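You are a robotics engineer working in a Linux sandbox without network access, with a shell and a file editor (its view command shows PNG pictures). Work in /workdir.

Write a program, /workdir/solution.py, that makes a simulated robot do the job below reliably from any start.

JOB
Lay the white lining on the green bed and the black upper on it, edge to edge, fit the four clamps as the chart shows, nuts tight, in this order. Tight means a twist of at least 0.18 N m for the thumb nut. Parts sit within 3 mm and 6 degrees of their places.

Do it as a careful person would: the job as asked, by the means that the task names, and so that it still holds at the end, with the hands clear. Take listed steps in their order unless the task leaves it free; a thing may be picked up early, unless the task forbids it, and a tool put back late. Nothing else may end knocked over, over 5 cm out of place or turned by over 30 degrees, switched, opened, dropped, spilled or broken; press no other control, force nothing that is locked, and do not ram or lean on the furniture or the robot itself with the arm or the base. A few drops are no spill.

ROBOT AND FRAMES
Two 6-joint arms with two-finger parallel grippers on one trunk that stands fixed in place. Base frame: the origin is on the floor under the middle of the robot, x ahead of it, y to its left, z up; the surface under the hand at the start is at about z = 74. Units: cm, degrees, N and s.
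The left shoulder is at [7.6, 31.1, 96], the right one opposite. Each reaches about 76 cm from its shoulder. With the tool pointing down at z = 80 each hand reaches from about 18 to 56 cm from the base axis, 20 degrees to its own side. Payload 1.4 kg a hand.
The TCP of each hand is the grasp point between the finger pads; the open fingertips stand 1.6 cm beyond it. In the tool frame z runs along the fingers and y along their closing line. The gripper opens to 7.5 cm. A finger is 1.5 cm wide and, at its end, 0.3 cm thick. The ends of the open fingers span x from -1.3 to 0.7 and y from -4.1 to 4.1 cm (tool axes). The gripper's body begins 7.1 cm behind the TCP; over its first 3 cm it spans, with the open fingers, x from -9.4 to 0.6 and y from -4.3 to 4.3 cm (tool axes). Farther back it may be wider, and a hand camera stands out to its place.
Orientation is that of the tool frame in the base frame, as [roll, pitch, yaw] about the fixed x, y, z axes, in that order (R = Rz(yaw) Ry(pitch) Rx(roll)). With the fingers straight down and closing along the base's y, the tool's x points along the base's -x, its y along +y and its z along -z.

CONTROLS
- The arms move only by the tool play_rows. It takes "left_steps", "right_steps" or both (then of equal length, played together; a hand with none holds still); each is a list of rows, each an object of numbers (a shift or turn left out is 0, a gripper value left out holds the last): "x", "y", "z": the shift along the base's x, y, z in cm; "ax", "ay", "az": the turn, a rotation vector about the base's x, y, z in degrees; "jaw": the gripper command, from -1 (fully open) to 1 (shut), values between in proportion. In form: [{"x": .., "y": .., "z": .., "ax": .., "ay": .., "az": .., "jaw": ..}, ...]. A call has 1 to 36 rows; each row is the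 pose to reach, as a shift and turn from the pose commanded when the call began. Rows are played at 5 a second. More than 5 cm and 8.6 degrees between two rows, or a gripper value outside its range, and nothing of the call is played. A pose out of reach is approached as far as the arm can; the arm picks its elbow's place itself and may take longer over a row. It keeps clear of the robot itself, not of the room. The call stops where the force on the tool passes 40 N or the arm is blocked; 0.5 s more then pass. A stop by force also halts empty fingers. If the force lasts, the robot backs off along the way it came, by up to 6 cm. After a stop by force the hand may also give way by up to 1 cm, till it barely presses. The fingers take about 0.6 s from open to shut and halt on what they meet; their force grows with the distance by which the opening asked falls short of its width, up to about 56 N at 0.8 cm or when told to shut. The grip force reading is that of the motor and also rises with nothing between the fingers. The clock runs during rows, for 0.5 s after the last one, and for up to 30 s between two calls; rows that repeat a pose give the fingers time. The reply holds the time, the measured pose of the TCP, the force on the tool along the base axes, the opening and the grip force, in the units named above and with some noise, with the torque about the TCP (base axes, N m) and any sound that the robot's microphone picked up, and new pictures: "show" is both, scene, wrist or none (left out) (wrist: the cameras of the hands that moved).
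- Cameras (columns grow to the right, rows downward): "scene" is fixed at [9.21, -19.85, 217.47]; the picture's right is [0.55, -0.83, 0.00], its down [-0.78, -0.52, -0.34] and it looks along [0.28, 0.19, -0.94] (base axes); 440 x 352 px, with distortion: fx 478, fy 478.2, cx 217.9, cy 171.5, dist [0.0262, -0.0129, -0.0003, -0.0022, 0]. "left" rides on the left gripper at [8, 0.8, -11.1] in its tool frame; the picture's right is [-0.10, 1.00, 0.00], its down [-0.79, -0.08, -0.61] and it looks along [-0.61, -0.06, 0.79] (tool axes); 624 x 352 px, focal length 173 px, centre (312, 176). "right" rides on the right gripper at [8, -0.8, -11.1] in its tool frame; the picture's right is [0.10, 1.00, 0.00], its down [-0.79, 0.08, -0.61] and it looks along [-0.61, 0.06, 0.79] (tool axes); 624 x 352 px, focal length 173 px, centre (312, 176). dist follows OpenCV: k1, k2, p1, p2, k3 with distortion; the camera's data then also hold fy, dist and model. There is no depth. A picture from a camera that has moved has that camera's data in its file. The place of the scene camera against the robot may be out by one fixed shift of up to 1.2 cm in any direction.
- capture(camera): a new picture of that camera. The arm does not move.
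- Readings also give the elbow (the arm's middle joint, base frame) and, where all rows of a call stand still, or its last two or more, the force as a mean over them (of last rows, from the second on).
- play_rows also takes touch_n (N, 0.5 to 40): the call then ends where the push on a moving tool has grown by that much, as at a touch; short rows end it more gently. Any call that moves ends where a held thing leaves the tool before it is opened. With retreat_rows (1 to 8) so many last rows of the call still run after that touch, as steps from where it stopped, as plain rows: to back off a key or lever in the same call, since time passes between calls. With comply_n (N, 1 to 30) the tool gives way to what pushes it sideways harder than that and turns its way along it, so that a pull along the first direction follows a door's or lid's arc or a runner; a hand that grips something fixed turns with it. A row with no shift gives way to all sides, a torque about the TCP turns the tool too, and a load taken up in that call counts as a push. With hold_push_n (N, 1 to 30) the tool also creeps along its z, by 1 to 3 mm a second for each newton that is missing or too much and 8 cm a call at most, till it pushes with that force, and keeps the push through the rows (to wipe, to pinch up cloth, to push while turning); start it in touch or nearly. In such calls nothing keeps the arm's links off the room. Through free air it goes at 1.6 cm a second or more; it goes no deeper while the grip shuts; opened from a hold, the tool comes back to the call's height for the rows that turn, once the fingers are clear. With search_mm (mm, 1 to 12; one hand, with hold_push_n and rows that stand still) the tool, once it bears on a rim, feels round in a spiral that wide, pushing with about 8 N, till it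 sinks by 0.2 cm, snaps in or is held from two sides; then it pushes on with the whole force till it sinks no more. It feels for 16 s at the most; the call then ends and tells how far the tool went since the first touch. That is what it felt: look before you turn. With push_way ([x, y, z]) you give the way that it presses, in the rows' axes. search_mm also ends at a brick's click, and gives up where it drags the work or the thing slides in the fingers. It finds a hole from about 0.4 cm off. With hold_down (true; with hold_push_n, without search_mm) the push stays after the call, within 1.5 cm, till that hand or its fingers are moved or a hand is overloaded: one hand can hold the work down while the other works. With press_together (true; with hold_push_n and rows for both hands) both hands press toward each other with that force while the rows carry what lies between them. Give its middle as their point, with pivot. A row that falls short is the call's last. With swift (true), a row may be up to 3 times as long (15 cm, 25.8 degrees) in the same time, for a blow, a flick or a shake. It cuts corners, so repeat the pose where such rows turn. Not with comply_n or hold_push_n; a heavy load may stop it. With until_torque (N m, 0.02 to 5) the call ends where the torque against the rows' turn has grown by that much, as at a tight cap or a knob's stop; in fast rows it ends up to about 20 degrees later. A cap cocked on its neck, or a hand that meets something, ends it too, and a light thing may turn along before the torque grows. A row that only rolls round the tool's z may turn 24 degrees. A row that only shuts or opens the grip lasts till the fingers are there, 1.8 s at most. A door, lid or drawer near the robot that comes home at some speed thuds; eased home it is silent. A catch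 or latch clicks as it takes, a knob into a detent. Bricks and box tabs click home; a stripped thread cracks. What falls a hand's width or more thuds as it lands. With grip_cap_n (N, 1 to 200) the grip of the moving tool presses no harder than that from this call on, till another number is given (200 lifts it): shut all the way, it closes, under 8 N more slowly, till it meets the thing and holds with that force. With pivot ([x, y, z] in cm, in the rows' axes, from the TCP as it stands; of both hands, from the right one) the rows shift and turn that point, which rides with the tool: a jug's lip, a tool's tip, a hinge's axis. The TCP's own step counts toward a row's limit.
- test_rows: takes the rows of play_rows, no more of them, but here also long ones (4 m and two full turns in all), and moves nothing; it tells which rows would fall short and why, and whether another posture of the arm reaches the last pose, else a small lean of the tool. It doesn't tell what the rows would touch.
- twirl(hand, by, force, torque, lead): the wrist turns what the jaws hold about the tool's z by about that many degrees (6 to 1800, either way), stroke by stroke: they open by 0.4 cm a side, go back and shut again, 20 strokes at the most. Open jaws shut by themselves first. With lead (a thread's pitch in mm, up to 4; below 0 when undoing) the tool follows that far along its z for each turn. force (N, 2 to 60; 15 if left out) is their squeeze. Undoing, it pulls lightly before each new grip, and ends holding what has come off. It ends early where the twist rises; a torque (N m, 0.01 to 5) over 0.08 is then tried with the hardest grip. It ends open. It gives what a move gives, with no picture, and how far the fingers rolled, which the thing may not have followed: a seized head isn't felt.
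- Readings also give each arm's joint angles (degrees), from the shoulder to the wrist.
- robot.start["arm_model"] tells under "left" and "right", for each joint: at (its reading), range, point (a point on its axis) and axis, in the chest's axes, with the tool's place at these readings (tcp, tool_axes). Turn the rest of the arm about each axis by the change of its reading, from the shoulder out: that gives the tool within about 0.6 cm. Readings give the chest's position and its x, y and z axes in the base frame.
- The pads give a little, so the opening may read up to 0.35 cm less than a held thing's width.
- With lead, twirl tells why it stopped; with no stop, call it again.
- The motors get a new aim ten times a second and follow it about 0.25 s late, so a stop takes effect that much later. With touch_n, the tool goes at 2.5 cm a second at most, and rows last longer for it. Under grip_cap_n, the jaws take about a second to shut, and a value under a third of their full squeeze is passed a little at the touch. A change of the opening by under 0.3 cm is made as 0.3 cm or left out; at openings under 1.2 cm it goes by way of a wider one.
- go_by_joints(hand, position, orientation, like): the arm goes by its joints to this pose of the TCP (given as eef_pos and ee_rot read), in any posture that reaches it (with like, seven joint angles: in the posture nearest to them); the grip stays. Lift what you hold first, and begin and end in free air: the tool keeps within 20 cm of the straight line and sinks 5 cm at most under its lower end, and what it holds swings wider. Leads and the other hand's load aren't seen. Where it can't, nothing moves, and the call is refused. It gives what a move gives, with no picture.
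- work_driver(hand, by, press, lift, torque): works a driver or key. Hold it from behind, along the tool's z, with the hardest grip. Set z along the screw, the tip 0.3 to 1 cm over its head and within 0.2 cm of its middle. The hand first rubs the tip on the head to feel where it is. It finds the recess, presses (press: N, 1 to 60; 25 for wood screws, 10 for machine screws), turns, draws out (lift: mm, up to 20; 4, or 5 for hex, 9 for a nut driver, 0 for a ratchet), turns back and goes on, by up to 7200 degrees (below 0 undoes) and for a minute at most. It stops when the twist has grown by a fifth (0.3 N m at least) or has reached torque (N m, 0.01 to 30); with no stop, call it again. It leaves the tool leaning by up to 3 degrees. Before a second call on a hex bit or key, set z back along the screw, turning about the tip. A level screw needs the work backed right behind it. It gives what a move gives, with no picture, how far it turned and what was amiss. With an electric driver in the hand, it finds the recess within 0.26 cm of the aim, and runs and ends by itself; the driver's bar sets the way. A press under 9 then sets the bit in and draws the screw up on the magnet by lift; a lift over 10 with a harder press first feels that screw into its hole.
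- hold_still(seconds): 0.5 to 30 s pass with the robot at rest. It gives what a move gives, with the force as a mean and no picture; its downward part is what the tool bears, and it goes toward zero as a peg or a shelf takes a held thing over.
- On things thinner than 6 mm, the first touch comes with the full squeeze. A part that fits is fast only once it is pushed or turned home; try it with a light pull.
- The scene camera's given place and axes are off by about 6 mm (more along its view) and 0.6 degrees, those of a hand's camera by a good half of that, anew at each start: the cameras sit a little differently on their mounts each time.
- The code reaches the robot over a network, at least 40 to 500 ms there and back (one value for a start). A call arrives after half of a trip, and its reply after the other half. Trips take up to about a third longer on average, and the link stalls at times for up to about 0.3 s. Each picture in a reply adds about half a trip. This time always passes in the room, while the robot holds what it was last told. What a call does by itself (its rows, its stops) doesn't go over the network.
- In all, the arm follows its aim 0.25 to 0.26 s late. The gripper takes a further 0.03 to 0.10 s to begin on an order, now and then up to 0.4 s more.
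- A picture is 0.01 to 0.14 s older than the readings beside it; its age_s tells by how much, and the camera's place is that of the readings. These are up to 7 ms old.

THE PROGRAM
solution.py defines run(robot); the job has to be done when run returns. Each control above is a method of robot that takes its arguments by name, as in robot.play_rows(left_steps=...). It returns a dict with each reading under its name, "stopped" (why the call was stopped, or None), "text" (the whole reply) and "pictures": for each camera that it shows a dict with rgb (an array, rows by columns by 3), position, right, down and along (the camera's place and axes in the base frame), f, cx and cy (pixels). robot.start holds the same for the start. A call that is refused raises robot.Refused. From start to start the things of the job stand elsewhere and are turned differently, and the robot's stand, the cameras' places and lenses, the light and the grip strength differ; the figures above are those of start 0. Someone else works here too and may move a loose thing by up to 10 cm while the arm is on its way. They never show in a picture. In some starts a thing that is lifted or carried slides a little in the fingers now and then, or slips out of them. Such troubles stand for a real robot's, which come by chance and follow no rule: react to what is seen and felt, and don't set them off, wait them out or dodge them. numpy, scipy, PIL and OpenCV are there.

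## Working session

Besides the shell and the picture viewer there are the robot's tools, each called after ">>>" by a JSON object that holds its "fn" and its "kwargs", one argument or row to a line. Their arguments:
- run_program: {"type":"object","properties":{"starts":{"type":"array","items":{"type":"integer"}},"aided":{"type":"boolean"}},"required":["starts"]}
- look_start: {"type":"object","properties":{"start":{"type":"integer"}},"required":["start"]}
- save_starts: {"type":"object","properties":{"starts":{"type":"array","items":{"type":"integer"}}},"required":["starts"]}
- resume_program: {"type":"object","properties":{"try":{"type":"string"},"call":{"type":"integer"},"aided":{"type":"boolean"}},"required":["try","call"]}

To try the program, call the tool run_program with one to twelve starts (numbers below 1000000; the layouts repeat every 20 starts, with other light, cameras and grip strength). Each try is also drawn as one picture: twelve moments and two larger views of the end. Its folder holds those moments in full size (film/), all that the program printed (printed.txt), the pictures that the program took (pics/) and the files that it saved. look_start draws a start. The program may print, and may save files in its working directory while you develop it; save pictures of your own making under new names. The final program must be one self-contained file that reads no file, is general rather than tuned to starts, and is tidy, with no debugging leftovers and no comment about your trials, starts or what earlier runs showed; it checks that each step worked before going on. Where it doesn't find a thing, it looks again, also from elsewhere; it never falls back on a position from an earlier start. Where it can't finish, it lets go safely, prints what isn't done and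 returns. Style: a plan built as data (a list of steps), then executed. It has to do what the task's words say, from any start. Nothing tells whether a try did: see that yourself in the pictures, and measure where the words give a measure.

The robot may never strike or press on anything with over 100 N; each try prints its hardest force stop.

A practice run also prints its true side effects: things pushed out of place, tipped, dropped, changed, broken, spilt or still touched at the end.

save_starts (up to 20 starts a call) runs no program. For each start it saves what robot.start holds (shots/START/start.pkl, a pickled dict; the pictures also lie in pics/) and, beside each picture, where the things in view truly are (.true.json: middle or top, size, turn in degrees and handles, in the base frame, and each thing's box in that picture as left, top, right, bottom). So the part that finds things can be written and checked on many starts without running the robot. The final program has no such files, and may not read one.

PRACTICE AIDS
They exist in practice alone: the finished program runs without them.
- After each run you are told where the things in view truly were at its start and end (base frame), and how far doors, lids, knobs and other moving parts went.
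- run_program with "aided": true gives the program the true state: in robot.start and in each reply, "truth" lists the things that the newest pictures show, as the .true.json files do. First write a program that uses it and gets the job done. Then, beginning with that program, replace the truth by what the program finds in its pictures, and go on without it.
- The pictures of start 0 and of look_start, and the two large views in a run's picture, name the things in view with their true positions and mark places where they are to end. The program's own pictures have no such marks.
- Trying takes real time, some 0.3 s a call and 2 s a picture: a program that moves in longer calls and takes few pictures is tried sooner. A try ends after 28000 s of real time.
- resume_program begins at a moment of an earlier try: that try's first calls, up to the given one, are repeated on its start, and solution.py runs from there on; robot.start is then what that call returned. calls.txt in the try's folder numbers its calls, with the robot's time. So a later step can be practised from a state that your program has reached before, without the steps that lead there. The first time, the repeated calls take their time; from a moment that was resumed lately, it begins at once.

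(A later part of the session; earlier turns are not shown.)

```bash
cd /workdir; cat src/32_parts*; cat /tmp/fz.py; cat /tmp/fz2.py; cat /tmp/rk.py
```

```text
def solid_outline(solids, spacing=0.25):
    """The silhouette of convex solids that together make one thing."""
    def outline(eye):
        toward = unit(eye - solids[0].mean(0))
        first = unit(cross(np.array([0.31, 0.57, 0.02]), toward))
        plane = np.column_stack([first, cross(toward, first)])

        def seen(points):
            return 100 * (points - eye) @ plane / ((eye - points) @ toward)[:, None]
        rims = [solid[cv2.convexHull(seen(solid).astype(np.float32), returnPoints=False)[:, 0]]
                for solid in solids]
        found = []
        for rim in rims:
            sides = np.roll(rim, -1, 0) - rim
            counts = np.maximum(np.linalg.norm(sides, axis=1) / spacing, 1).astype(int)
            shares = np.concatenate([(np.arange(count) + 0.5) / count for count in counts])
            sides = np.repeat(sides, counts, 0)
            points = np.repeat(rim, counts, 0) + sides * shares[:, None]
            free = np.ones(len(points), bool)
            for other in rims:
                if other is not rim:
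                    free &= depth_inside(seen(other), seen(points)) < (-0.02 if found else 0.02)
            found.append(np.hstack([points, unit(sides)])[free])
        return np.hsplit(np.vstack(found), 2)
    return outline


def colour_mask(view, kind):
    red, green, blue = cv2.split(cv2.GaussianBlur(view.rgb, (0, 0), 0.7))
    if kind is CLAMP:
        return (red > 1.3 * green + 10) & (np.abs(green - blue) < 0.33 * (red - green))
    return (green > 1.3 * blue + 6) & (red > 1.03 * green) & (red < 1.7 * green)


class Patch:
    """A window on the pixels of one colour, for comparing them with a part's silhouette."""

    def __init__(self, view, kind, mask, low, high):
        self.view, self.kind = view, kind
        self.low = np.maximum(low, 0).astype(int)
        window = np.s_[self.low[1]:int(max(high[1], 1)), self.low[0]:int(max(high[0], 1))]
        self.free = view.hidden[window] == 0
        self.mask = mask[window] & self.free

    def compare(self, frame):
        """How well a part in this pose fits, and the shift in pixels to the colour near it."""
        shape = np.zeros(self.mask.shape, np.uint8)
        for solid in self.kind.solids:
            pixels = self.view.project(apply(frame, solid))[0] - self.low
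            cv2.fillConvexPoly(shape, cv2.convexHull(np.round(pixels * 16).astype(np.int32)), 1,
                               shift=4)
        whole = shape.sum()
        size = 2 * int(0.3 * np.sqrt(whole)) + 3
        near = self.mask & (cv2.dilate(shape, np.ones((size, size), np.uint8)) > 0)
        shape = (shape > 0) & self.free
        if not near.any() or shape.sum() < 0.3 * whole:
            return 0.0, np.zeros(2)
        shift = np.argwhere(near).mean(0) - np.argwhere(shape).mean(0)
        return (near & shape).sum() / (near | shape).sum(), shift[::-1]

    def settle(self, frame):
        """Slides a standing part onto the colour near it."""
        for _ in range(3):
            middle = apply(frame, [0, 0, self.kind.height / 2])
            pixel = self.view.project(middle)[0] + self.compare(frame)[1]
            frame = shifted(frame, np.nan_to_num(self.view.on_plane(pixel, middle[2]) - middle))
        return self.compare(frame)[0], frame


def hole_darkness(view, kind, frame):
    """How much darker than the face round them the part's holes look, 0 to 1; None if unseen."""
    darkness = []
    for mouth in frame @ kind.mouths:
        middle, ring = (view.project(apply(mouth, at_height(circle(radius, 8), 0)))[0]
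                        for radius in (0.12, 0.7))
        facing = mouth[:3, 2] @ unit(view.camera[:3, 3] - mouth[:3, 3])
        if facing > 0.3 and view.shows(middle).all():
            inner, outer = (view.sample(view.rgb, pixels)[:, 0] for pixels in (middle, ring))
            darkness.append(1 - inner.min() / max(np.median(outer), 1))
    return min(darkness, default=None)


class Part:
    """A clamp or a nut, with how well its outline and its holes were seen.

    Its beliefs tell how well each way of lying has fitted it over the views so far.
    """

    def __init__(self, kind, frame, match=1.0, holes=1.0):
        self.kind, self.frame, self.match, self.holes = kind, frame, match, holes
        self.beliefs = {kind.upright: 0.05}

    @property
    def position(self):
        return self.frame[:3, 3]

    @property
    def score(self):
        return self.match + np.clip(self.holes, 0, 0.4)

    @property
    def sure(self):
        return self.match > 0.7 and self.holes > 0.2

    def is_at(self, position, within):
        return np.hypot(*(self.position - position)[:2]) < within

    def in_plain_sight(self, view):
        pixels, depth = view.project(apply(self.frame, self.kind.corners))
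        return (view.shows(pixels).all() and depth.min() > 3
                and np.linalg.norm(self.position - view.camera[:3, 3]) < 30)


def fit_part(view, kind, frame, spread, reaches):
    """The part near this frame, as the picture shows it.

    One on its side may well show no hole; then its outline has to fit all the better.
    """
    body = Body(frame, solid_outline(kind.solids), kind.channel, spread)
    fit(view, [body], reaches, move_camera=False)
    match = body.matched / max(body.in_view, 0.4 * len(body.points))
    holes = hole_darkness(view, kind, body.frame)
    if holes is None:
        holes = match - 0.65 if abs(kind.roll) == 90 else 0
    return Part(kind, body.frame, match, holes)


def find_parts(view, kinds, floor):
    """For each thing in the picture that may be of these kinds, its readings, the best first.

    The kinds are all of one colour; floor gives a place's height.
    """
    mask = colour_mask(view, kinds[0])
    _, labels, boxes, middles = cv2.connectedComponentsWithStats(
        (mask & (view.hidden == 0)).astype(np.uint8))
    parts = []
    for label, kind in itertools.product(np.flatnonzero(boxes[1:, 4] > 25) + 1, kinds):
        middle = view.on_plane(middles[label], TABLE_Z + kind.height / 2)
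        if not np.linalg.norm(middle - view.camera[:3, 3]) < 60:
            continue
        pixels = view.project(apply(pose(middle), kind.corners))[0]
        usual = cv2.contourArea(cv2.convexHull(pixels.astype(np.float32)))
        if not 0.3 * usual < boxes[label, 4] < 4 * usual:
            continue
        seeds = [middles[label]]
        if boxes[label, 4] > 1.3 * usual:
            sizes, ways = np.linalg.eigh(np.cov(np.argwhere(labels == label)[:, ::-1].T))
            seeds += [seeds[0] + side * np.sqrt(sizes[1]) * ways[:, 1] for side in (1, -1)]
        border = np.sqrt(usual)
        patch = Patch(view, kind, mask, boxes[label, :2] - border,
                      boxes[label, :2] + boxes[label, 2:4] + border)
        z = floor(middle)
        for seed in np.nan_to_num(view.on_plane(np.array(seeds), z + kind.height / 2)):
            yaws = [0] if kind.round else np.arange(0, 180, 20) * DEG
            overlap, frame = max((patch.settle(flat_pose([*seed[:2], yaw], z)) for yaw in yaws),
                                 key=lambda found: found[0])
            if overlap > 0.5:
                turns = (0, np.pi) if kind.upright is CLAMP else (0,)
                parts += [fit_part(view, kind, patch.settle(frame @ flat_pose([0, 0, angle], 0))[1],
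                                   flat_spread(1.0, 0.3 * (not kind.round)),
                                   (max(border // 7, 3), 3, 2, 2))
                          for angle in turns]
    things = []
    for part in sorted(parts, key=lambda part: -part.score):
        readings = next((thing for thing in things if part.is_at(thing[0].position, 2.2)), None)
        if readings:
            readings.append(part)
        elif part.match > 0.55:
            things.append([part])
    return things


def likeliest(readings, view, known):
    """The reading of a thing that fits this view and the earlier ones; a near view counts more.

    A nut looks the same from both sides, so it is taken to face the way that it did.
    """
    share = 1 / (1 + np.sum((readings[0].position - view.camera[:3, 3]) ** 2) / 15 ** 2)
    beliefs = {kind: (1 - share) * old for kind, old in (known or readings[0]).beliefs.items()}
    best = {part.kind: part for part in reversed(readings)}
    for kind, part in best.items():
        beliefs[kind] = beliefs.get(kind, 0) + share * part.score
    part = best.get(max(beliefs, key=beliefs.get), known or readings[0])
    if known and known.kind is NUT_UPSIDE_DOWN and part.kind is NUT:
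        part.kind = NUT_UPSIDE_DOWN
    if known and known.kind is part.kind:
        if known.sure and not part.sure:
            part = known
        elif part.kind is NUT_ON_RIM and part.frame[:3, 0] @ known.frame[:3, 0] < 0:
            part.frame = part.frame @ flat_pose([0, 0, np.pi], 0)
    part.beliefs = beliefs
    return part


def find_chart(views, pallet):
    """The chart's frame, from its cream foot and sides against the table; None if unseen."""
    foot = [(np.array([0, y, 0]), CHART_FACE, np.array([-1, 0, 0])) for y in np.arange(-20, 21, 2)]
    sides = [(run * CHART_FACE + [0, side * CHART_HALF_WIDTH, 0], np.array([0, -side, 0]),
              np.array([0, side, 0])) for side in (1, -1) for run in np.arange(1, 7)]
    edge, inward, outward = map(np.array, zip(*foot, *sides))
    pairs = np.vstack([edge + 0.9 * inward, edge + 0.9 * outward])
    grid = np.mgrid[12:36:0.5, -30:30:0.7].reshape(2, -1).T
    places = apply(pallet, at_height(grid, TABLE_Z))
    best = (0.35, None)
    for yaw in place_of(pallet)[2] + np.arange(-24, 25, 2) * DEG:
        points = places[:, None] + pairs @ turn([0, 0, yaw]).T
        contrast = 0
        for view in views:
            pixels, depth = view.project(points)
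            warmth = np.where(view.shows(pixels) & (depth > 3),
                              view.sample(view.channels["steel"], pixels), np.nan)
            inner, outer = np.hsplit(warmth, 2)
            contrast += np.nan_to_num(np.clip((inner - outer) / 25, -1, 1)).mean(1) / len(views)
        if contrast.max() > best[0]:
            best = (contrast.max(), pose(places[contrast.argmax()], turn([0, 0, yaw])))
    return best[1]
import sys,pickle;sys.path.insert(0,'/workdir')
from solution import *
from builtins import print
for run,ns in (('086_start63',(88,94,101,108)),('086_start223',(90,)),('086_start203',(87,)),('086_start222',(95,)),('085_start23',(19,)),('085_start203',(19,28))):
    V=pickle.load(open(f'/workdir/runs/{run}/views.pkl','rb'))
    for n in ns:
        v=[v for v in V if v['n']==n and not v.get('held')][-1]
        view=View(v['pic'],v['cam'],v['cov'],v['mount'],v['gap'])
        t=max((t for t in v['truth'] if 'clamp' in t['name']),key=lambda t:t['centre'][0])
        tf=v['pallet']@inverse(flat_pose(v['P'],0))@flat_pose([*t['centre'][:2],t['yaw']*DEG+np.pi],74)@pose([0.1,0,0])
        r=find_parts(view,[CLAMP],lambda p:74.0)
        f0=r[0][0].frame if r else tf
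        s='%s %d sd_z %.2f flat %s'%(run,n,np.sqrt(v['cov'][2,2]),'%.2f'%r[0][0].match if r else None)
        for sz in (0.1,0.3,0.6):
            p=fit_part(view,CLAMP,f0,np.array([1,1,sz,0,0,0.3]),(6,4,3,2,2))
            s+=' | %.2f h%.2f %s'%(p.match,p.holes,difference(p.frame,tf)[:3].round(2))
        print(s)
import sys,pickle,glob,time;sys.path.insert(0,'/workdir')
from solution import *
from builtins import print
rows=[]
for d in sorted(glob.glob('/workdir/runs/07[4-7]*/views.pkl'))+sorted(glob.glob('/workdir/runs/086*/views.pkl')):
    for v in pickle.load(open(d,'rb')):
        if v.get('held') or v['cam'][2,3]>92 or v['gap']<4.3 or v['pallet'] is None: continue
        tool=v['cam']@inverse(v['mount']);sh=np.array([6.2,31*(1 if v['side']=='left' else -1)])
        r=np.linalg.norm(tool[:2,3]-sh)
        if r<50 or tool[2,3]>80: continue
        for t in v['truth']:
            kind=CLAMP if 'finger clamp' in t['name'] else NUT if 'thumb nut' in t['name'] else None
            if kind is None or abs(t['centre'][2]-74.75)>0.11: continue
            tf=v['pallet']@inverse(flat_pose(v['P'],0))@flat_pose([*t['centre'][:2],t['yaw']*DEG+np.pi],74)
            if np.linalg.norm(tf[:2,3]-tool[:2,3])>3: continue
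            view=View(v['pic'],v['cam'],v['cov'],v['mount'],v['gap'])
            p=[fit_part(view,kind,tf,np.array([1,1,sz,0,0,0.3]),(10,6,4,3,2,2)) for sz in (0.01,0.3)]
            rows.append((r,kind.name,p[0].match,p[1].match,p[1].frame[2,3]-74))
rows.sort();print(len(rows))
R=np.array([(r[0],r[2],r[3],r[4]) for r in rows])
for lo in range(50,66,3):
    m=(R[:,0]>=lo)&(R[:,0]<lo+3)
    if m.any(): print(lo,m.sum(),'flat min %.2f mean %.2f free min %.2f dz mean %.2f min %.2f'%(R[m,1].min(),R[m,1].mean(),R[m,2].min(),R[m,3].mean(),R[m,3].min()))
print([(round(r[0]),r[1],round(r[2],2),round(r[3],2),round(r[4],2)) for r in rows if r[2]<0.78])
import sys,time;sys.path.insert(0,'/workdir')
import importlib;S=importlib.import_module("solution")
from solution import *
S.G["robot"]=None;from builtins import print
for run in ('084_start223','084_start203'):
    b=Upk(open('/workdir/runs/%s/snap17.pkl'%run,'rb')).load()['bench'];S.G['bench']=b
    a=b.arms[0];pl=Planner(b,CLAMP,1)
    far=max((p for p in b.loose if p.kind is CLAMP),key=lambda p:a.radius(p.position))
    print(run,'pallet',place_of(b.pallet),'shoulder',a.points[0],'base',a.errors[BASE][:3],a.errors[BASE][3:]/DEG,'zero',a.errors[ZERO]/DEG)
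    print('links',a.links,np.abs(a.links),a.wrist_to_tcp,'limits',a.limits/DEG)
    f0=far.frame.copy()
    S.out=lambda *a:None;S.stamp=lambda:''
    for d in np.arange(-2,2.6,0.5):
        far.frame=shifted(f0,d*a.outward(f0[:3,3]))
        r=pl.raking(a,far)
        print('  r %.1f'%a.radius(far.position),None if r is None else ('lean %.0f roll %.0f beyond %.1f'%(np.arccos(-r[0][2,2])/DEG,r[2]/DEG,a.radius(apply(r[0],[.3,0,1.6]))-a.radius(far.position)),(a.postures(r[0])/DEG).round()))
```

```bash
cd /workdir; cat src/50_bench*; cat src/70_parts*
```

```text
# ---------------------------------------------------------------- the bench

# Places of the hand from the middle of its own shoulder line: x, y outward, z, yaw outward, pitch.
LOOKOUTS = [(30, 19, 96, 0, 0), (36, 19, 100, -30, 10), (28, 24, 100, -50, 15),
            (38, 30, 100, 30, 15)]
PARK = (27, 45, 96, 0, 0)
# The same in the pallet's frame.
PALLET_VIEWS = [(0, 10, 90, -10, 0), (-3, 8, 84, -80, 0), (3, 11, 82, -110, 0),
                (-4, -4, 84, -120, 15), (-9, 7, 82, -40, 0), (-6, -3, 83, 45, 15)]


def stance(arm, x, y, z, yaw, pitch):
    return tool_pose([x, arm.sign * y, z], arm.sign * yaw * DEG, pitch * DEG)


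class Bench:
    """What is known of the things on the table, and the looks and ways that rest on it."""

    def __init__(self, rig):
        self.rig = rig
        self.arms = list(rig.arms.values())
        self.pallet = self.chart = None
        self.bare_spots = []
        self.shunned_spots = []
        self.laid = []
        self.loose = []
        self.fitted = []
        self.held = {}
        self.may_have_fallen = set()

    def seat(self, index, z):
        return self.pallet @ flat_pose(SEATS[index], z)

    def floor(self, point):
        """The height of what a part stands on at this place."""
        local = apply(inverse(self.pallet), point)
        for polygon, z in ((BED, BED_Z + 0.5), (PLATE, PLATE_Z)):
            if depth_inside(polygon, [local])[0] > 0:
                return z
        return TABLE_Z

    def fitted_solids(self):
        return [apply(self.seat(index, PLATE_Z + CLAMP.height * (kind is NUT)), kind.corners)
                for kind, index in self.fitted]

    def obstacles(self, apart_from=None):
        """The convex things on the table, each as its corners."""
        solids = self.fitted_solids() + [apply(part.frame, part.kind.corners)
                                         for part in self.loose if part is not apart_from]
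        if self.chart is not None:
            solids.append(apply(self.chart, CHART))
        if self.pallet is not None:
            solids += [apply(self.pallet, prism(polygon, TABLE_Z - 1, top)) for polygon, top in
                       ((PLATE, PLATE_Z), (BRACKETS, PLATE_Z), (BED, BED_Z + 0.65))]
            solids += [apply(self.seat(index, PLATE_Z), prism(circle(0.3, 8) - [x, 0], 0, top))
                       for index in range(len(SEATS))
                       for x, top in ((0, STUD_TOP_Z - PLATE_Z), (PIN_BEHIND_STUD, 1.7))]
        return solids

    def clearance(self, frames, points, apart_from=None, floors=None):
        """For each frame, how near these points of it come to anything; 3 or more counts as 3.

        Given the floor that each frame stands on, only what rises above that floor counts.
        """
        world = points @ frames[:, :3, :3].transpose(0, 2, 1) + frames[:, None, :3, 3]
        gaps = np.full(world.shape[:2], 3.0)
        if floors is None:
            gaps, floors = np.minimum(gaps, world[..., 2] - TABLE_Z), np.zeros(len(frames))
        for solid in self.obstacles(apart_from):
            near = ((world > solid.min(0) - 3) & (world < solid.max(0) + 3)).all(-1)
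            near[solid[:, 2].max() < floors + 0.3] = False
            if near.any():
                faces = spatial.ConvexHull(solid).equations
                outside = (world[near] @ faces[:, :3].T + faces[:, 3]).max(1)
                gaps[near] = np.minimum(gaps[near], outside)
        return gaps.min(1)

    def way(self, arm, goal, attempt=0):
        """Poses that lead to the goal through free air, by joints, drawn back where needed."""
        def drawn_back(tool):
            radius = np.clip(arm.radius(tool[:3, 3]), 28, 38)
            position = arm.points[0] + radius * arm.outward(tool[:3, 3])
            return tool_pose([*position[:2], TRUNK[2] + 3], yaw_of(tool))

        def backed_off(tool):
            return shifted(tool, 4 * UP - 6 * arm.outward(tool[:3, 3]))

        start, points = arm.tool, hand_points(arm.gap)
        if arm in self.held:
            kind, held = self.held[arm]
            points = np.vstack([points, apply(held, kind.corners)])
        wanted = min(1.5, self.clearance(np.array([start, goal]), points).min() - 0.3)
        detours = [[], [shifted(start, 2 * UP), shifted(goal, 2 * UP)], [drawn_back(goal)],
                   [drawn_back(start)], [drawn_back(start), drawn_back(goal)]][2 * attempt:]
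        ways = []
        for leaving, coming, detour in itertools.product(
                ([], [backed_off(start)]), ([], [backed_off(goal)]), detours):
            stops = np.array(leaving + detour + coming + [goal])
            joints = np.vstack([arm.joints, arm.postures(stops)])
            if not (arm.margin(joints[1:]) > DEG).all():
                continue
            poses = [arm.true_chain(between_joints)[0] for first, last in zip(joints, joints[1:])
                     for between_joints in np.linspace(
                         first, last, 2 + int(np.abs(last - first).max() / (7 * DEG)))[1:]]
            poses[-1] = goal
            close_set = [tool for first, last in zip([start] + poses, poses)
                         for tool in between(first, last, 1.0)]
            room = self.clearance(np.array(close_set), points).min()
            if room > min(wanted, 0.5):
                flaws = max(wanted - room, 0), np.sum(~arm.reaches(np.array(poses), arm.gap, DEG))
                ways.append((flaws, poses))
                if not any(flaws):
                    break
        if not ways:
            raise Trouble("the %s arm finds no free way to %s" % (arm.side, goal[:3, 3].round()))
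        return min(ways, key=lambda way: way[0])[1]

    def travel(self, arm, goal, **options):
        """Takes one hand to a goal, with the other out of its way."""
        goals = {arm: goal}
        for other in self.arms:
            park = stance(other, *PARK)
            if other is not arm and np.linalg.norm(difference(park, other.tool)[:3]) > 8:
                self.travel_both({other: park})
        self.travel_both(goals, **options)

    def travel_both(self, goals, **options):
        """Takes the hands to their goals. Fingers that are to open do so only once there."""
        opens = any(options.get("gap", 0) > arm.gap + 0.5 for arm in goals)
        for attempt in range(3):
            if self.rig.go_both({arm: self.way(arm, goal, attempt) for arm, goal in goals.items()},
                                stride=4.5, **({} if opens else options)):
                break
        else:
            raise Trouble("a hand is stopped on its way")
        if opens:
            self.rig.play({arm: [arm.aim] for arm in goals}, hold=1, **options)

    def landmarks(self, covered):
        return [Body(self.pallet @ pose(BED_Z * UP), BED_OUTLINE, "green",
                     check=green_beside(-1) if covered else None),
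                Body(self.pallet @ pose(PLATE_Z * UP), PLATE_OUTLINE, "steel")]

    def look(self, arm, view=None, covered=False, pressing=False):
        """A view from where the hand is. What it shows of the pallet calibrates a free arm."""
        view = view or self.rig.view(arm)
        if self.chart is not None:
            view.hide(apply(self.chart, CHART))
        if pressing:
            view.covariance = view.covariance + np.diag([0.15 ** 2] * 3 + [(0.4 * DEG) ** 2] * 3)
        marks = self.landmarks(covered or bool(self.laid))
        expected = view.camera, view.covariance
        if len(arm.sightings) < 3:
            fit(view, marks[:1], (10, 6, 4))
            view.covariance = expected[1]
        seen, information = fit(view, marks, (4, 3, 2.5))
        matched = sum(mark.matched for mark in marks)
        if matched <= max(15, 0.6 * sum(mark.good.sum() for mark in marks)):
            view.camera, view.covariance = expected
        elif not pressing:
            arm.sightings.append((arm.joints, arm.play, seen, information))
            arm.calibrate()
        return view

    def sight_bed(self, arm):
        """The view from here and the bed's pose in it, by the arm's own readings; or None."""
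        self.rig.see_fingers(arm, self.rig.view(arm))
        view = self.rig.view(arm)
        place = find_flat(view, view.tint("green"), BED, BED_Z, view.tool[:2, 3], 40)
        if place is not None:
            bed = Body(flat_pose(place, BED_Z), BED_OUTLINE, "green",
                       np.r_[3, 3, 2, 5 * DEG, 5 * DEG, 10 * DEG])
            fit(view, [bed], (12, 8, 5, 3), move_camera=False)
            if bed.match > 0.7 and bed.matched > 50:
                return view, bed.frame

    def find_pallet(self):
        """Finds the pallet with both hands. From then on all poses are as the pallet has them."""
        for lookout in LOOKOUTS:
            self.travel_both({arm: stance(arm, *lookout) for arm in self.arms},
                             gap=FULL_GAP, show="wrist")
            sights = {arm: self.sight_bed(arm) for arm in self.arms}
            if all(sights.values()):
                break
        else:
            raise Trouble("the pallet isn't in sight")
        first, second = (bed for _, bed in sights.values())
        self.pallet = flat_pose(place_of(nudged(first, difference(second, first) / 2)), 0)
        for arm, (view, bed) in sights.items():
            view.camera = self.pallet @ pose(BED_Z * UP) @ inverse(bed) @ view.camera
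            self.look(arm, view)

    def calibrate(self, side):
        """Looks at the bare pallet from postures like those of the work to come."""
        arm = self.rig.arms[side]
        for view in PALLET_VIEWS:
            goal = arm.eased(self.pallet @ stance(arm, *view))
            self.travel(arm, goal, gap=FULL_GAP, show="wrist")
            if len(arm.finger_sightings) < 4:
                self.rig.see_fingers(arm, self.rig.view(arm))
            self.look(arm)
        if len(arm.sightings) < 4:
            raise Trouble("the %s hand doesn't see the pallet clearly" % arm.side)

    def overlook(self, attempt=0):
        """A view of the far half of the table from each hand; each attempt from another place."""
        aside, yaw = [(25, 0), (32, 15), (18, -15)][attempt % 3]
        self.travel_both({arm: arm.eased(shifted(stance(arm, 42, aside, 97, yaw, 25),
                                                 [0, self.pallet[1, 3], 0]))
                          for arm in self.arms}, gap=FULL_GAP, show="wrist")
        return [self.look(arm) for arm in self.arms]

    def find_chart(self):
        for attempt in range(3):
            self.chart = find_chart(self.overlook(attempt), self.pallet)
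            if self.chart is not None:
                return
        raise Trouble("the chart isn't in sight")

    def notice(self, view):
        """Brings the list of loose parts up to date with what this view shows.

        A sure part that the view misses is kept, but in doubt.
        """
        for solid in self.fitted_solids():
            view.hide(solid)
        unseen, found = self.loose[:], []
        for kind, fallen in ((CLAMP, CLAMP.fallen), (NUT, [NUT_ON_RIM])):
            kinds = [kind] + fallen * (kind in self.may_have_fallen)
            for readings in find_parts(view, kinds, self.floor):
                twins = [part for part in unseen
                         if part.kind.upright is kind and part.is_at(readings[0].position, 2.5)]
                unseen = [part for part in unseen if part not in twins]
                part = likeliest(readings, view, twins[0] if twins else None)
                if part.sure or not any(part.is_at(spot, 3) for spot in self.bare_spots):
                    found.append(part)
        missed = [part for part in unseen if part.in_plain_sight(view)]
        self.loose = found + [part for part in unseen if part.sure or part not in missed]
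        for part in missed:
            part.match = 0

    def forget(self, position):
        """Notes that what looked like a part is none. Something may lie there all the same."""
        self.bare_spots.append(position)
        self.shunned_spots.append(position)
        self.loose = [part for part in self.loose if part.sure or not part.is_at(position, 3)]

    def search(self, attempt):
        """Looks over the far and the near half of the table for loose parts."""
        for view in self.overlook(attempt):
            self.notice(view)
        if attempt:
            self.bare_spots = []
            lookout = LOOKOUTS[attempt % len(LOOKOUTS)]
            self.travel_both({arm: stance(arm, *lookout) for arm in self.arms}, show="wrist")
            for arm in self.arms:
                self.notice(self.look(arm))

    def stand_clear(self):
        """Sets down whatever a hand still holds, and takes both hands away from the work."""
        for arm in self.arms:
            try:
                if arm.grip > 5 and arm.gap > 0.15:
                    below = shifted(arm.aim, (TABLE_Z + TIP - arm.tool[2, 3]) * UP)
                    self.rig.play({arm: between(arm.aim, below, 1.0)}, touch_n=8)
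                    self.rig.relax(arm, gap=arm.gap + 2)
                if arm.tool[2, 3] < STUD_TOP_Z + 4:
                    self.rig.play({arm: between(arm.aim, shifted(arm.aim, 4 * UP), 1.0)})
                self.travel_both({arm: stance(arm, *PARK)})
            except (Trouble, self.rig.robot.Refused) as trouble:
                print("The %s hand stays where it is, as %s." % (arm.side, trouble))


# ---------------------------------------------------------------- ways to move a clamp or a nut

HOVER = 3.5
TURNS = np.array([flat_pose([0, 0, yaw], 0) for yaw in np.arange(0, 360, 15) * DEG])
# Where a part may be set down to be taken anew, in the pallet's frame.
REST_PLACES = [(x, side * y) for side in (1, -1)
               for x, y in ((-3.3, 12.2), (-6, 21.5), (5, 22), (-3, 29), (6, 31))]
SHORTEST_STROKE, LONGEST_STROKE = 60 * DEG, 210 * DEG
RELAY_COST = 8.0
RAKED_RADIUS = 51.0
PITCHES = (-20, -10, 0, 8, 15, 22, 30, 37, 44)


class Grasp:
    """The tool's pose in a part's frame, with the fingertips on the floor beside the part.

    With a skew, the hand comes in turned by that much and the part swings round as it shuts.
    With a tip, it sets the part down pitched by that much more, so that it topples over.
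    Only an exact grasp is good for setting the part on its stud.
    """

    def __init__(self, width, yaw, pitch, x=0.0, skew=0, tip=0, exact=False):
        def on_floor(turned, pitched):
            tool = tool_pose([x, 0, 0], turned * DEG, pitched * DEG) @ pose([0, 0, -0.85])
            return shifted(tool, -UP * (apply(tool, FINGER)[:, 2].min() + 0.07))

        self.before, self.tool = on_floor(yaw + skew, pitch), on_floor(yaw, pitch + tip)
        self.width, self.tips, self.exact = width, tip != 0, exact
        self.gap = min(width + 2.3 + abs(skew) / 15, FULL_GAP)
        self.cost = (pitch / 28) ** 2 + (skew / 25) ** 2 + 2 * (width > 5)


def grasps_for(kind):
    """Grasps across a part and along it; the latter roll a fallen part toward upright."""
    if kind is NUT:
        return [Grasp(NUT.width, 0, pitch, exact=0 <= pitch <= 15) for pitch in PITCHES]
    body, middle = (-0.8, -0.1) if kind.upright is CLAMP else (0, 0)
    grasps = [Grasp(kind.width, yaw, pitch, body, skew,
                    exact=kind is CLAMP and pitch <= 30 and not skew)
              for yaw in (0, 180) for pitch in PITCHES for skew in (0, -15, 15, -30, 30)
              if pitch >= 30 or not skew]
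    grasps += [Grasp(kind.length, yaw, pitch, middle)
               for yaw in (-90, 90) for pitch in PITCHES if pitch < 30]
    tip = np.arctan2(kind.width, kind.height) / DEG + 14
    return grasps + [Grasp(kind.length, yaw, pitch, middle, tip=way * tip)
                     for yaw in (-90, 90) for pitch in PITCHES for way in (-1, 1)
                     if -32 < pitch + way * tip < 49 and way * yaw * kind.roll < 0]


class Move:
    """A part, the arm and the grasp to take it with, and where it rests if not on its stud."""

    def __init__(self, cost, arm, part, frame, grasp, rest):
        self.cost, self.arm, self.part, self.frame = cost, arm, part, frame
        self.grasp, self.rest = grasp, rest


class Planner:
    """Weighs the ways to bring a part to a stud: at once, or set down and taken anew."""

    def __init__(self, bench, kind, index):
        self.bench, self.kind, self.index, self.grasps = bench, kind, index, grasps_for(kind)
        self.hands = np.array([hand_points(grasp.gap) for grasp in self.grasps])
        self.failures = {arm: np.zeros(len(self.grasps)) for arm in bench.arms}

    def note_failure(self, move):
        self.failures[move.arm][self.grasps.index(move.grasp)] += 1

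    def costs(self, arm, frames, taking, part=None):
        """What each grasp costs on a part in each of the frames, to take it or to set it down."""
        tools = frames[:, None] @ [grasp.before if taking else grasp.tool for grasp in self.grasps]
        costs = np.maximum(arm.strain(tools), arm.strain(pose(HOVER * UP) @ tools))
        rows, columns = np.nonzero(np.isfinite(costs))
        room = self.bench.clearance(tools[rows, columns], self.hands[columns], part,
                                    frames[rows, 2, 3])
        costs[rows, columns] += np.where(room > 0.5, 2 * np.maximum(1.5 - room, 0), np.inf)
        return costs + taking * (self.failures[arm] ** 2 + [grasp.cost for grasp in self.grasps])

    def allows(self, arm, grasp, frame, part):
        return np.isfinite(self.costs(arm, frame[None], True, part)[0, self.grasps.index(grasp)])

    def stroke(self, arm, tool):
        """The nut's yaws between which the arm can turn it, greater first, and the strain of it."""
        seat = self.bench.seat(self.index, STUD_TOP_Z)
        yaws = arm.bearing(seat[:3, 3]) + np.arange(110, -111, -5) * DEG
        tools = np.array([flat_pose([*seat[:2, 3], yaw], seat[2, 3]) for yaw in yaws]) @ tool
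        strain = arm.strain(tools)
        good = (strain < 0.9) & arm.reaches(pose(2 * UP) @ tools) & arm.reaches(pose(-UP) @ tools)
        labels = ndimage.label(good)[0]
        run = good & (labels == np.bincount(labels, good).argmax())
        if run.sum() * 5 * DEG <= SHORTEST_STROKE:
            return 0, -SHORTEST_STROKE, np.inf
        return yaws[run][0], max(yaws[run][-1], yaws[run][0] - LONGEST_STROKE), strain[run].mean()

    def seat_costs(self, arm):
        """What it costs with each grasp to set the part on its stud."""
        if self.kind is NUT:
            first, last, strain = np.array([self.stroke(arm, grasp.tool)
                                            for grasp in self.grasps]).T
            costs = 12 * (LONGEST_STROKE / (first - last) - 1 + strain)
        else:
            costs = 3 * self.costs(arm, self.bench.seat(self.index, PLATE_Z)[None], False)[0]
        return costs + [grasp.cost if grasp.exact else np.inf for grasp in self.grasps]

    def rests(self):
        """The frames in which a part can rest, and for each arm what each grasp costs there.

        That includes the cost of taking it on from there, by a second rest if need be. For a
        fallen part the way ends where it is tipped over.
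        """
        places = apply(self.bench.pallet, at_height(REST_PLACES, 0))
        frames = np.array([pose([*place[:2], self.bench.floor(place)]) @ TURNS for place in places])
        frames = frames.reshape(-1, 4, 4)
        room = self.bench.clearance(frames, self.kind.corners, None, frames[:, 2, 3])
        crowding = np.where(room > 0.7, np.maximum(2 - room, 0), np.inf)[:, None]
        for spot in self.bench.shunned_spots:
            crowding[np.linalg.norm(frames[:, :2, 3] - spot[:2], axis=1) < 4] += 4 * RELAY_COST
        arms = self.bench.arms
        taking = {arm: self.costs(arm, frames, True) for arm in arms}
        setting = {arm: self.costs(arm, frames, False) + crowding for arm in arms}
        ahead = seat = {arm: self.seat_costs(arm) for arm in arms}
        for _ in range(2):
            onward = np.min([(taking[arm] + ahead[arm]).min(1) for arm in arms], 0)
            if self.kind.round:
                onward = onward.reshape(len(places), -1).min(1).repeat(len(TURNS))
            onward = np.where([grasp.tips for grasp in self.grasps], 0, onward[:, None])
            costs = {arm: RELAY_COST + setting[arm] + onward for arm in arms}
            ahead = {arm: np.minimum(seat[arm], costs[arm].min(0)) for arm in arms}
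        return frames, costs

    def best_move(self):
        """The cheapest next move of any known part; None if there is none."""
        parts = [part for part in self.bench.loose if part.kind is self.kind]
        if not parts:
            return None
        rests, rest_costs = self.rests()
        moves = []
        for arm in self.bench.arms:
            ahead = np.vstack([self.seat_costs(arm), rest_costs[arm]])
            for part in parts:
                frames = part.frame @ (TURNS if self.kind.round else TURNS[:1])
                costs = self.costs(arm, frames, True, part) + ahead.min(0)
                turned, grasp = np.unravel_index(costs.argmin(), costs.shape)
                rest = ahead[:, grasp].argmin()
                far = np.linalg.norm((part.position - self.bench.pallet[:3, 3])[:2]) / 30
                moves.append(Move(costs.min() + far + 2 * (not part.sure), arm, part,
                                  frames[turned], self.grasps[grasp],
                                  rests[rest - 1] if rest else None))
        return min((move for move in moves if np.isfinite(move.cost)),
                   key=lambda move: move.cost, default=None)

    def raking(self, arm, part, rolls=np.arange(-105, 106, 15) * DEG):
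        """The tool with its shut fingertips behind the part, or else on it, to draw it nearer.

        Also gives where it ends, and its roll; gives None if that can't be done.
        """
        middle = apply(part.frame, [-0.5 * (part.kind.upright is CLAMP), 0, 0.9])
        outward, hand = arm.outward(middle), hand_points(0)
        along, across = np.abs(outward @ part.frame[:3, :2])
        edge = 0.5 / max(along / part.kind.length, across / part.kind.width)
        stroke = np.clip(arm.radius(middle) - RAKED_RADIUS, 5, 12) * outward
        choices = np.array([(roll, lean) for roll in rolls for lean in np.arange(0, 63, 2) * DEG])
        at_middle = np.array([arm.leaned(tool_pose(middle, arm.bearing(middle) + roll), lean)
                              for roll, lean in choices]) @ inverse(FINGERTIPS)
        end = max(part.kind.length / 2 - 1.5, 0) * part.frame[:3, 0]
        for beyond, least, side in itertools.product(
                (edge + 1, edge + 0.3, edge - 0.3, 0.3, -0.4), (1, 0.7), (0, -1, 1)):
            tools = pose(beyond * outward + side * end + 0.5 * (beyond < edge) * UP) @ at_middle
            ways = [pose(shift) @ tools
                    for shift in (0.4 * outward, HOVER * UP, -stroke / 2, -stroke)]
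            room = np.min([arm.reaches(way, 0) * self.bench.clearance(
                way, hand[hand[:, 2] < -1.5], part) for way in ways], 0)
            if room.max() > least:
                best = np.where(room > least, np.minimum(room, 2) - 3 * choices[:, 1], -9).argmax()
                return tools[best], shifted(tools[best], -stroke), choices[best, 0]

    def best_rest(self, arm, grasp):
        rests, costs = self.rests()
        costs = costs[arm][:, self.grasps.index(grasp)]
        if not np.isfinite(costs.min()):
            raise Trouble("there is no room to set the %s down" % self.kind.name)
        return rests[costs.argmin()]
```

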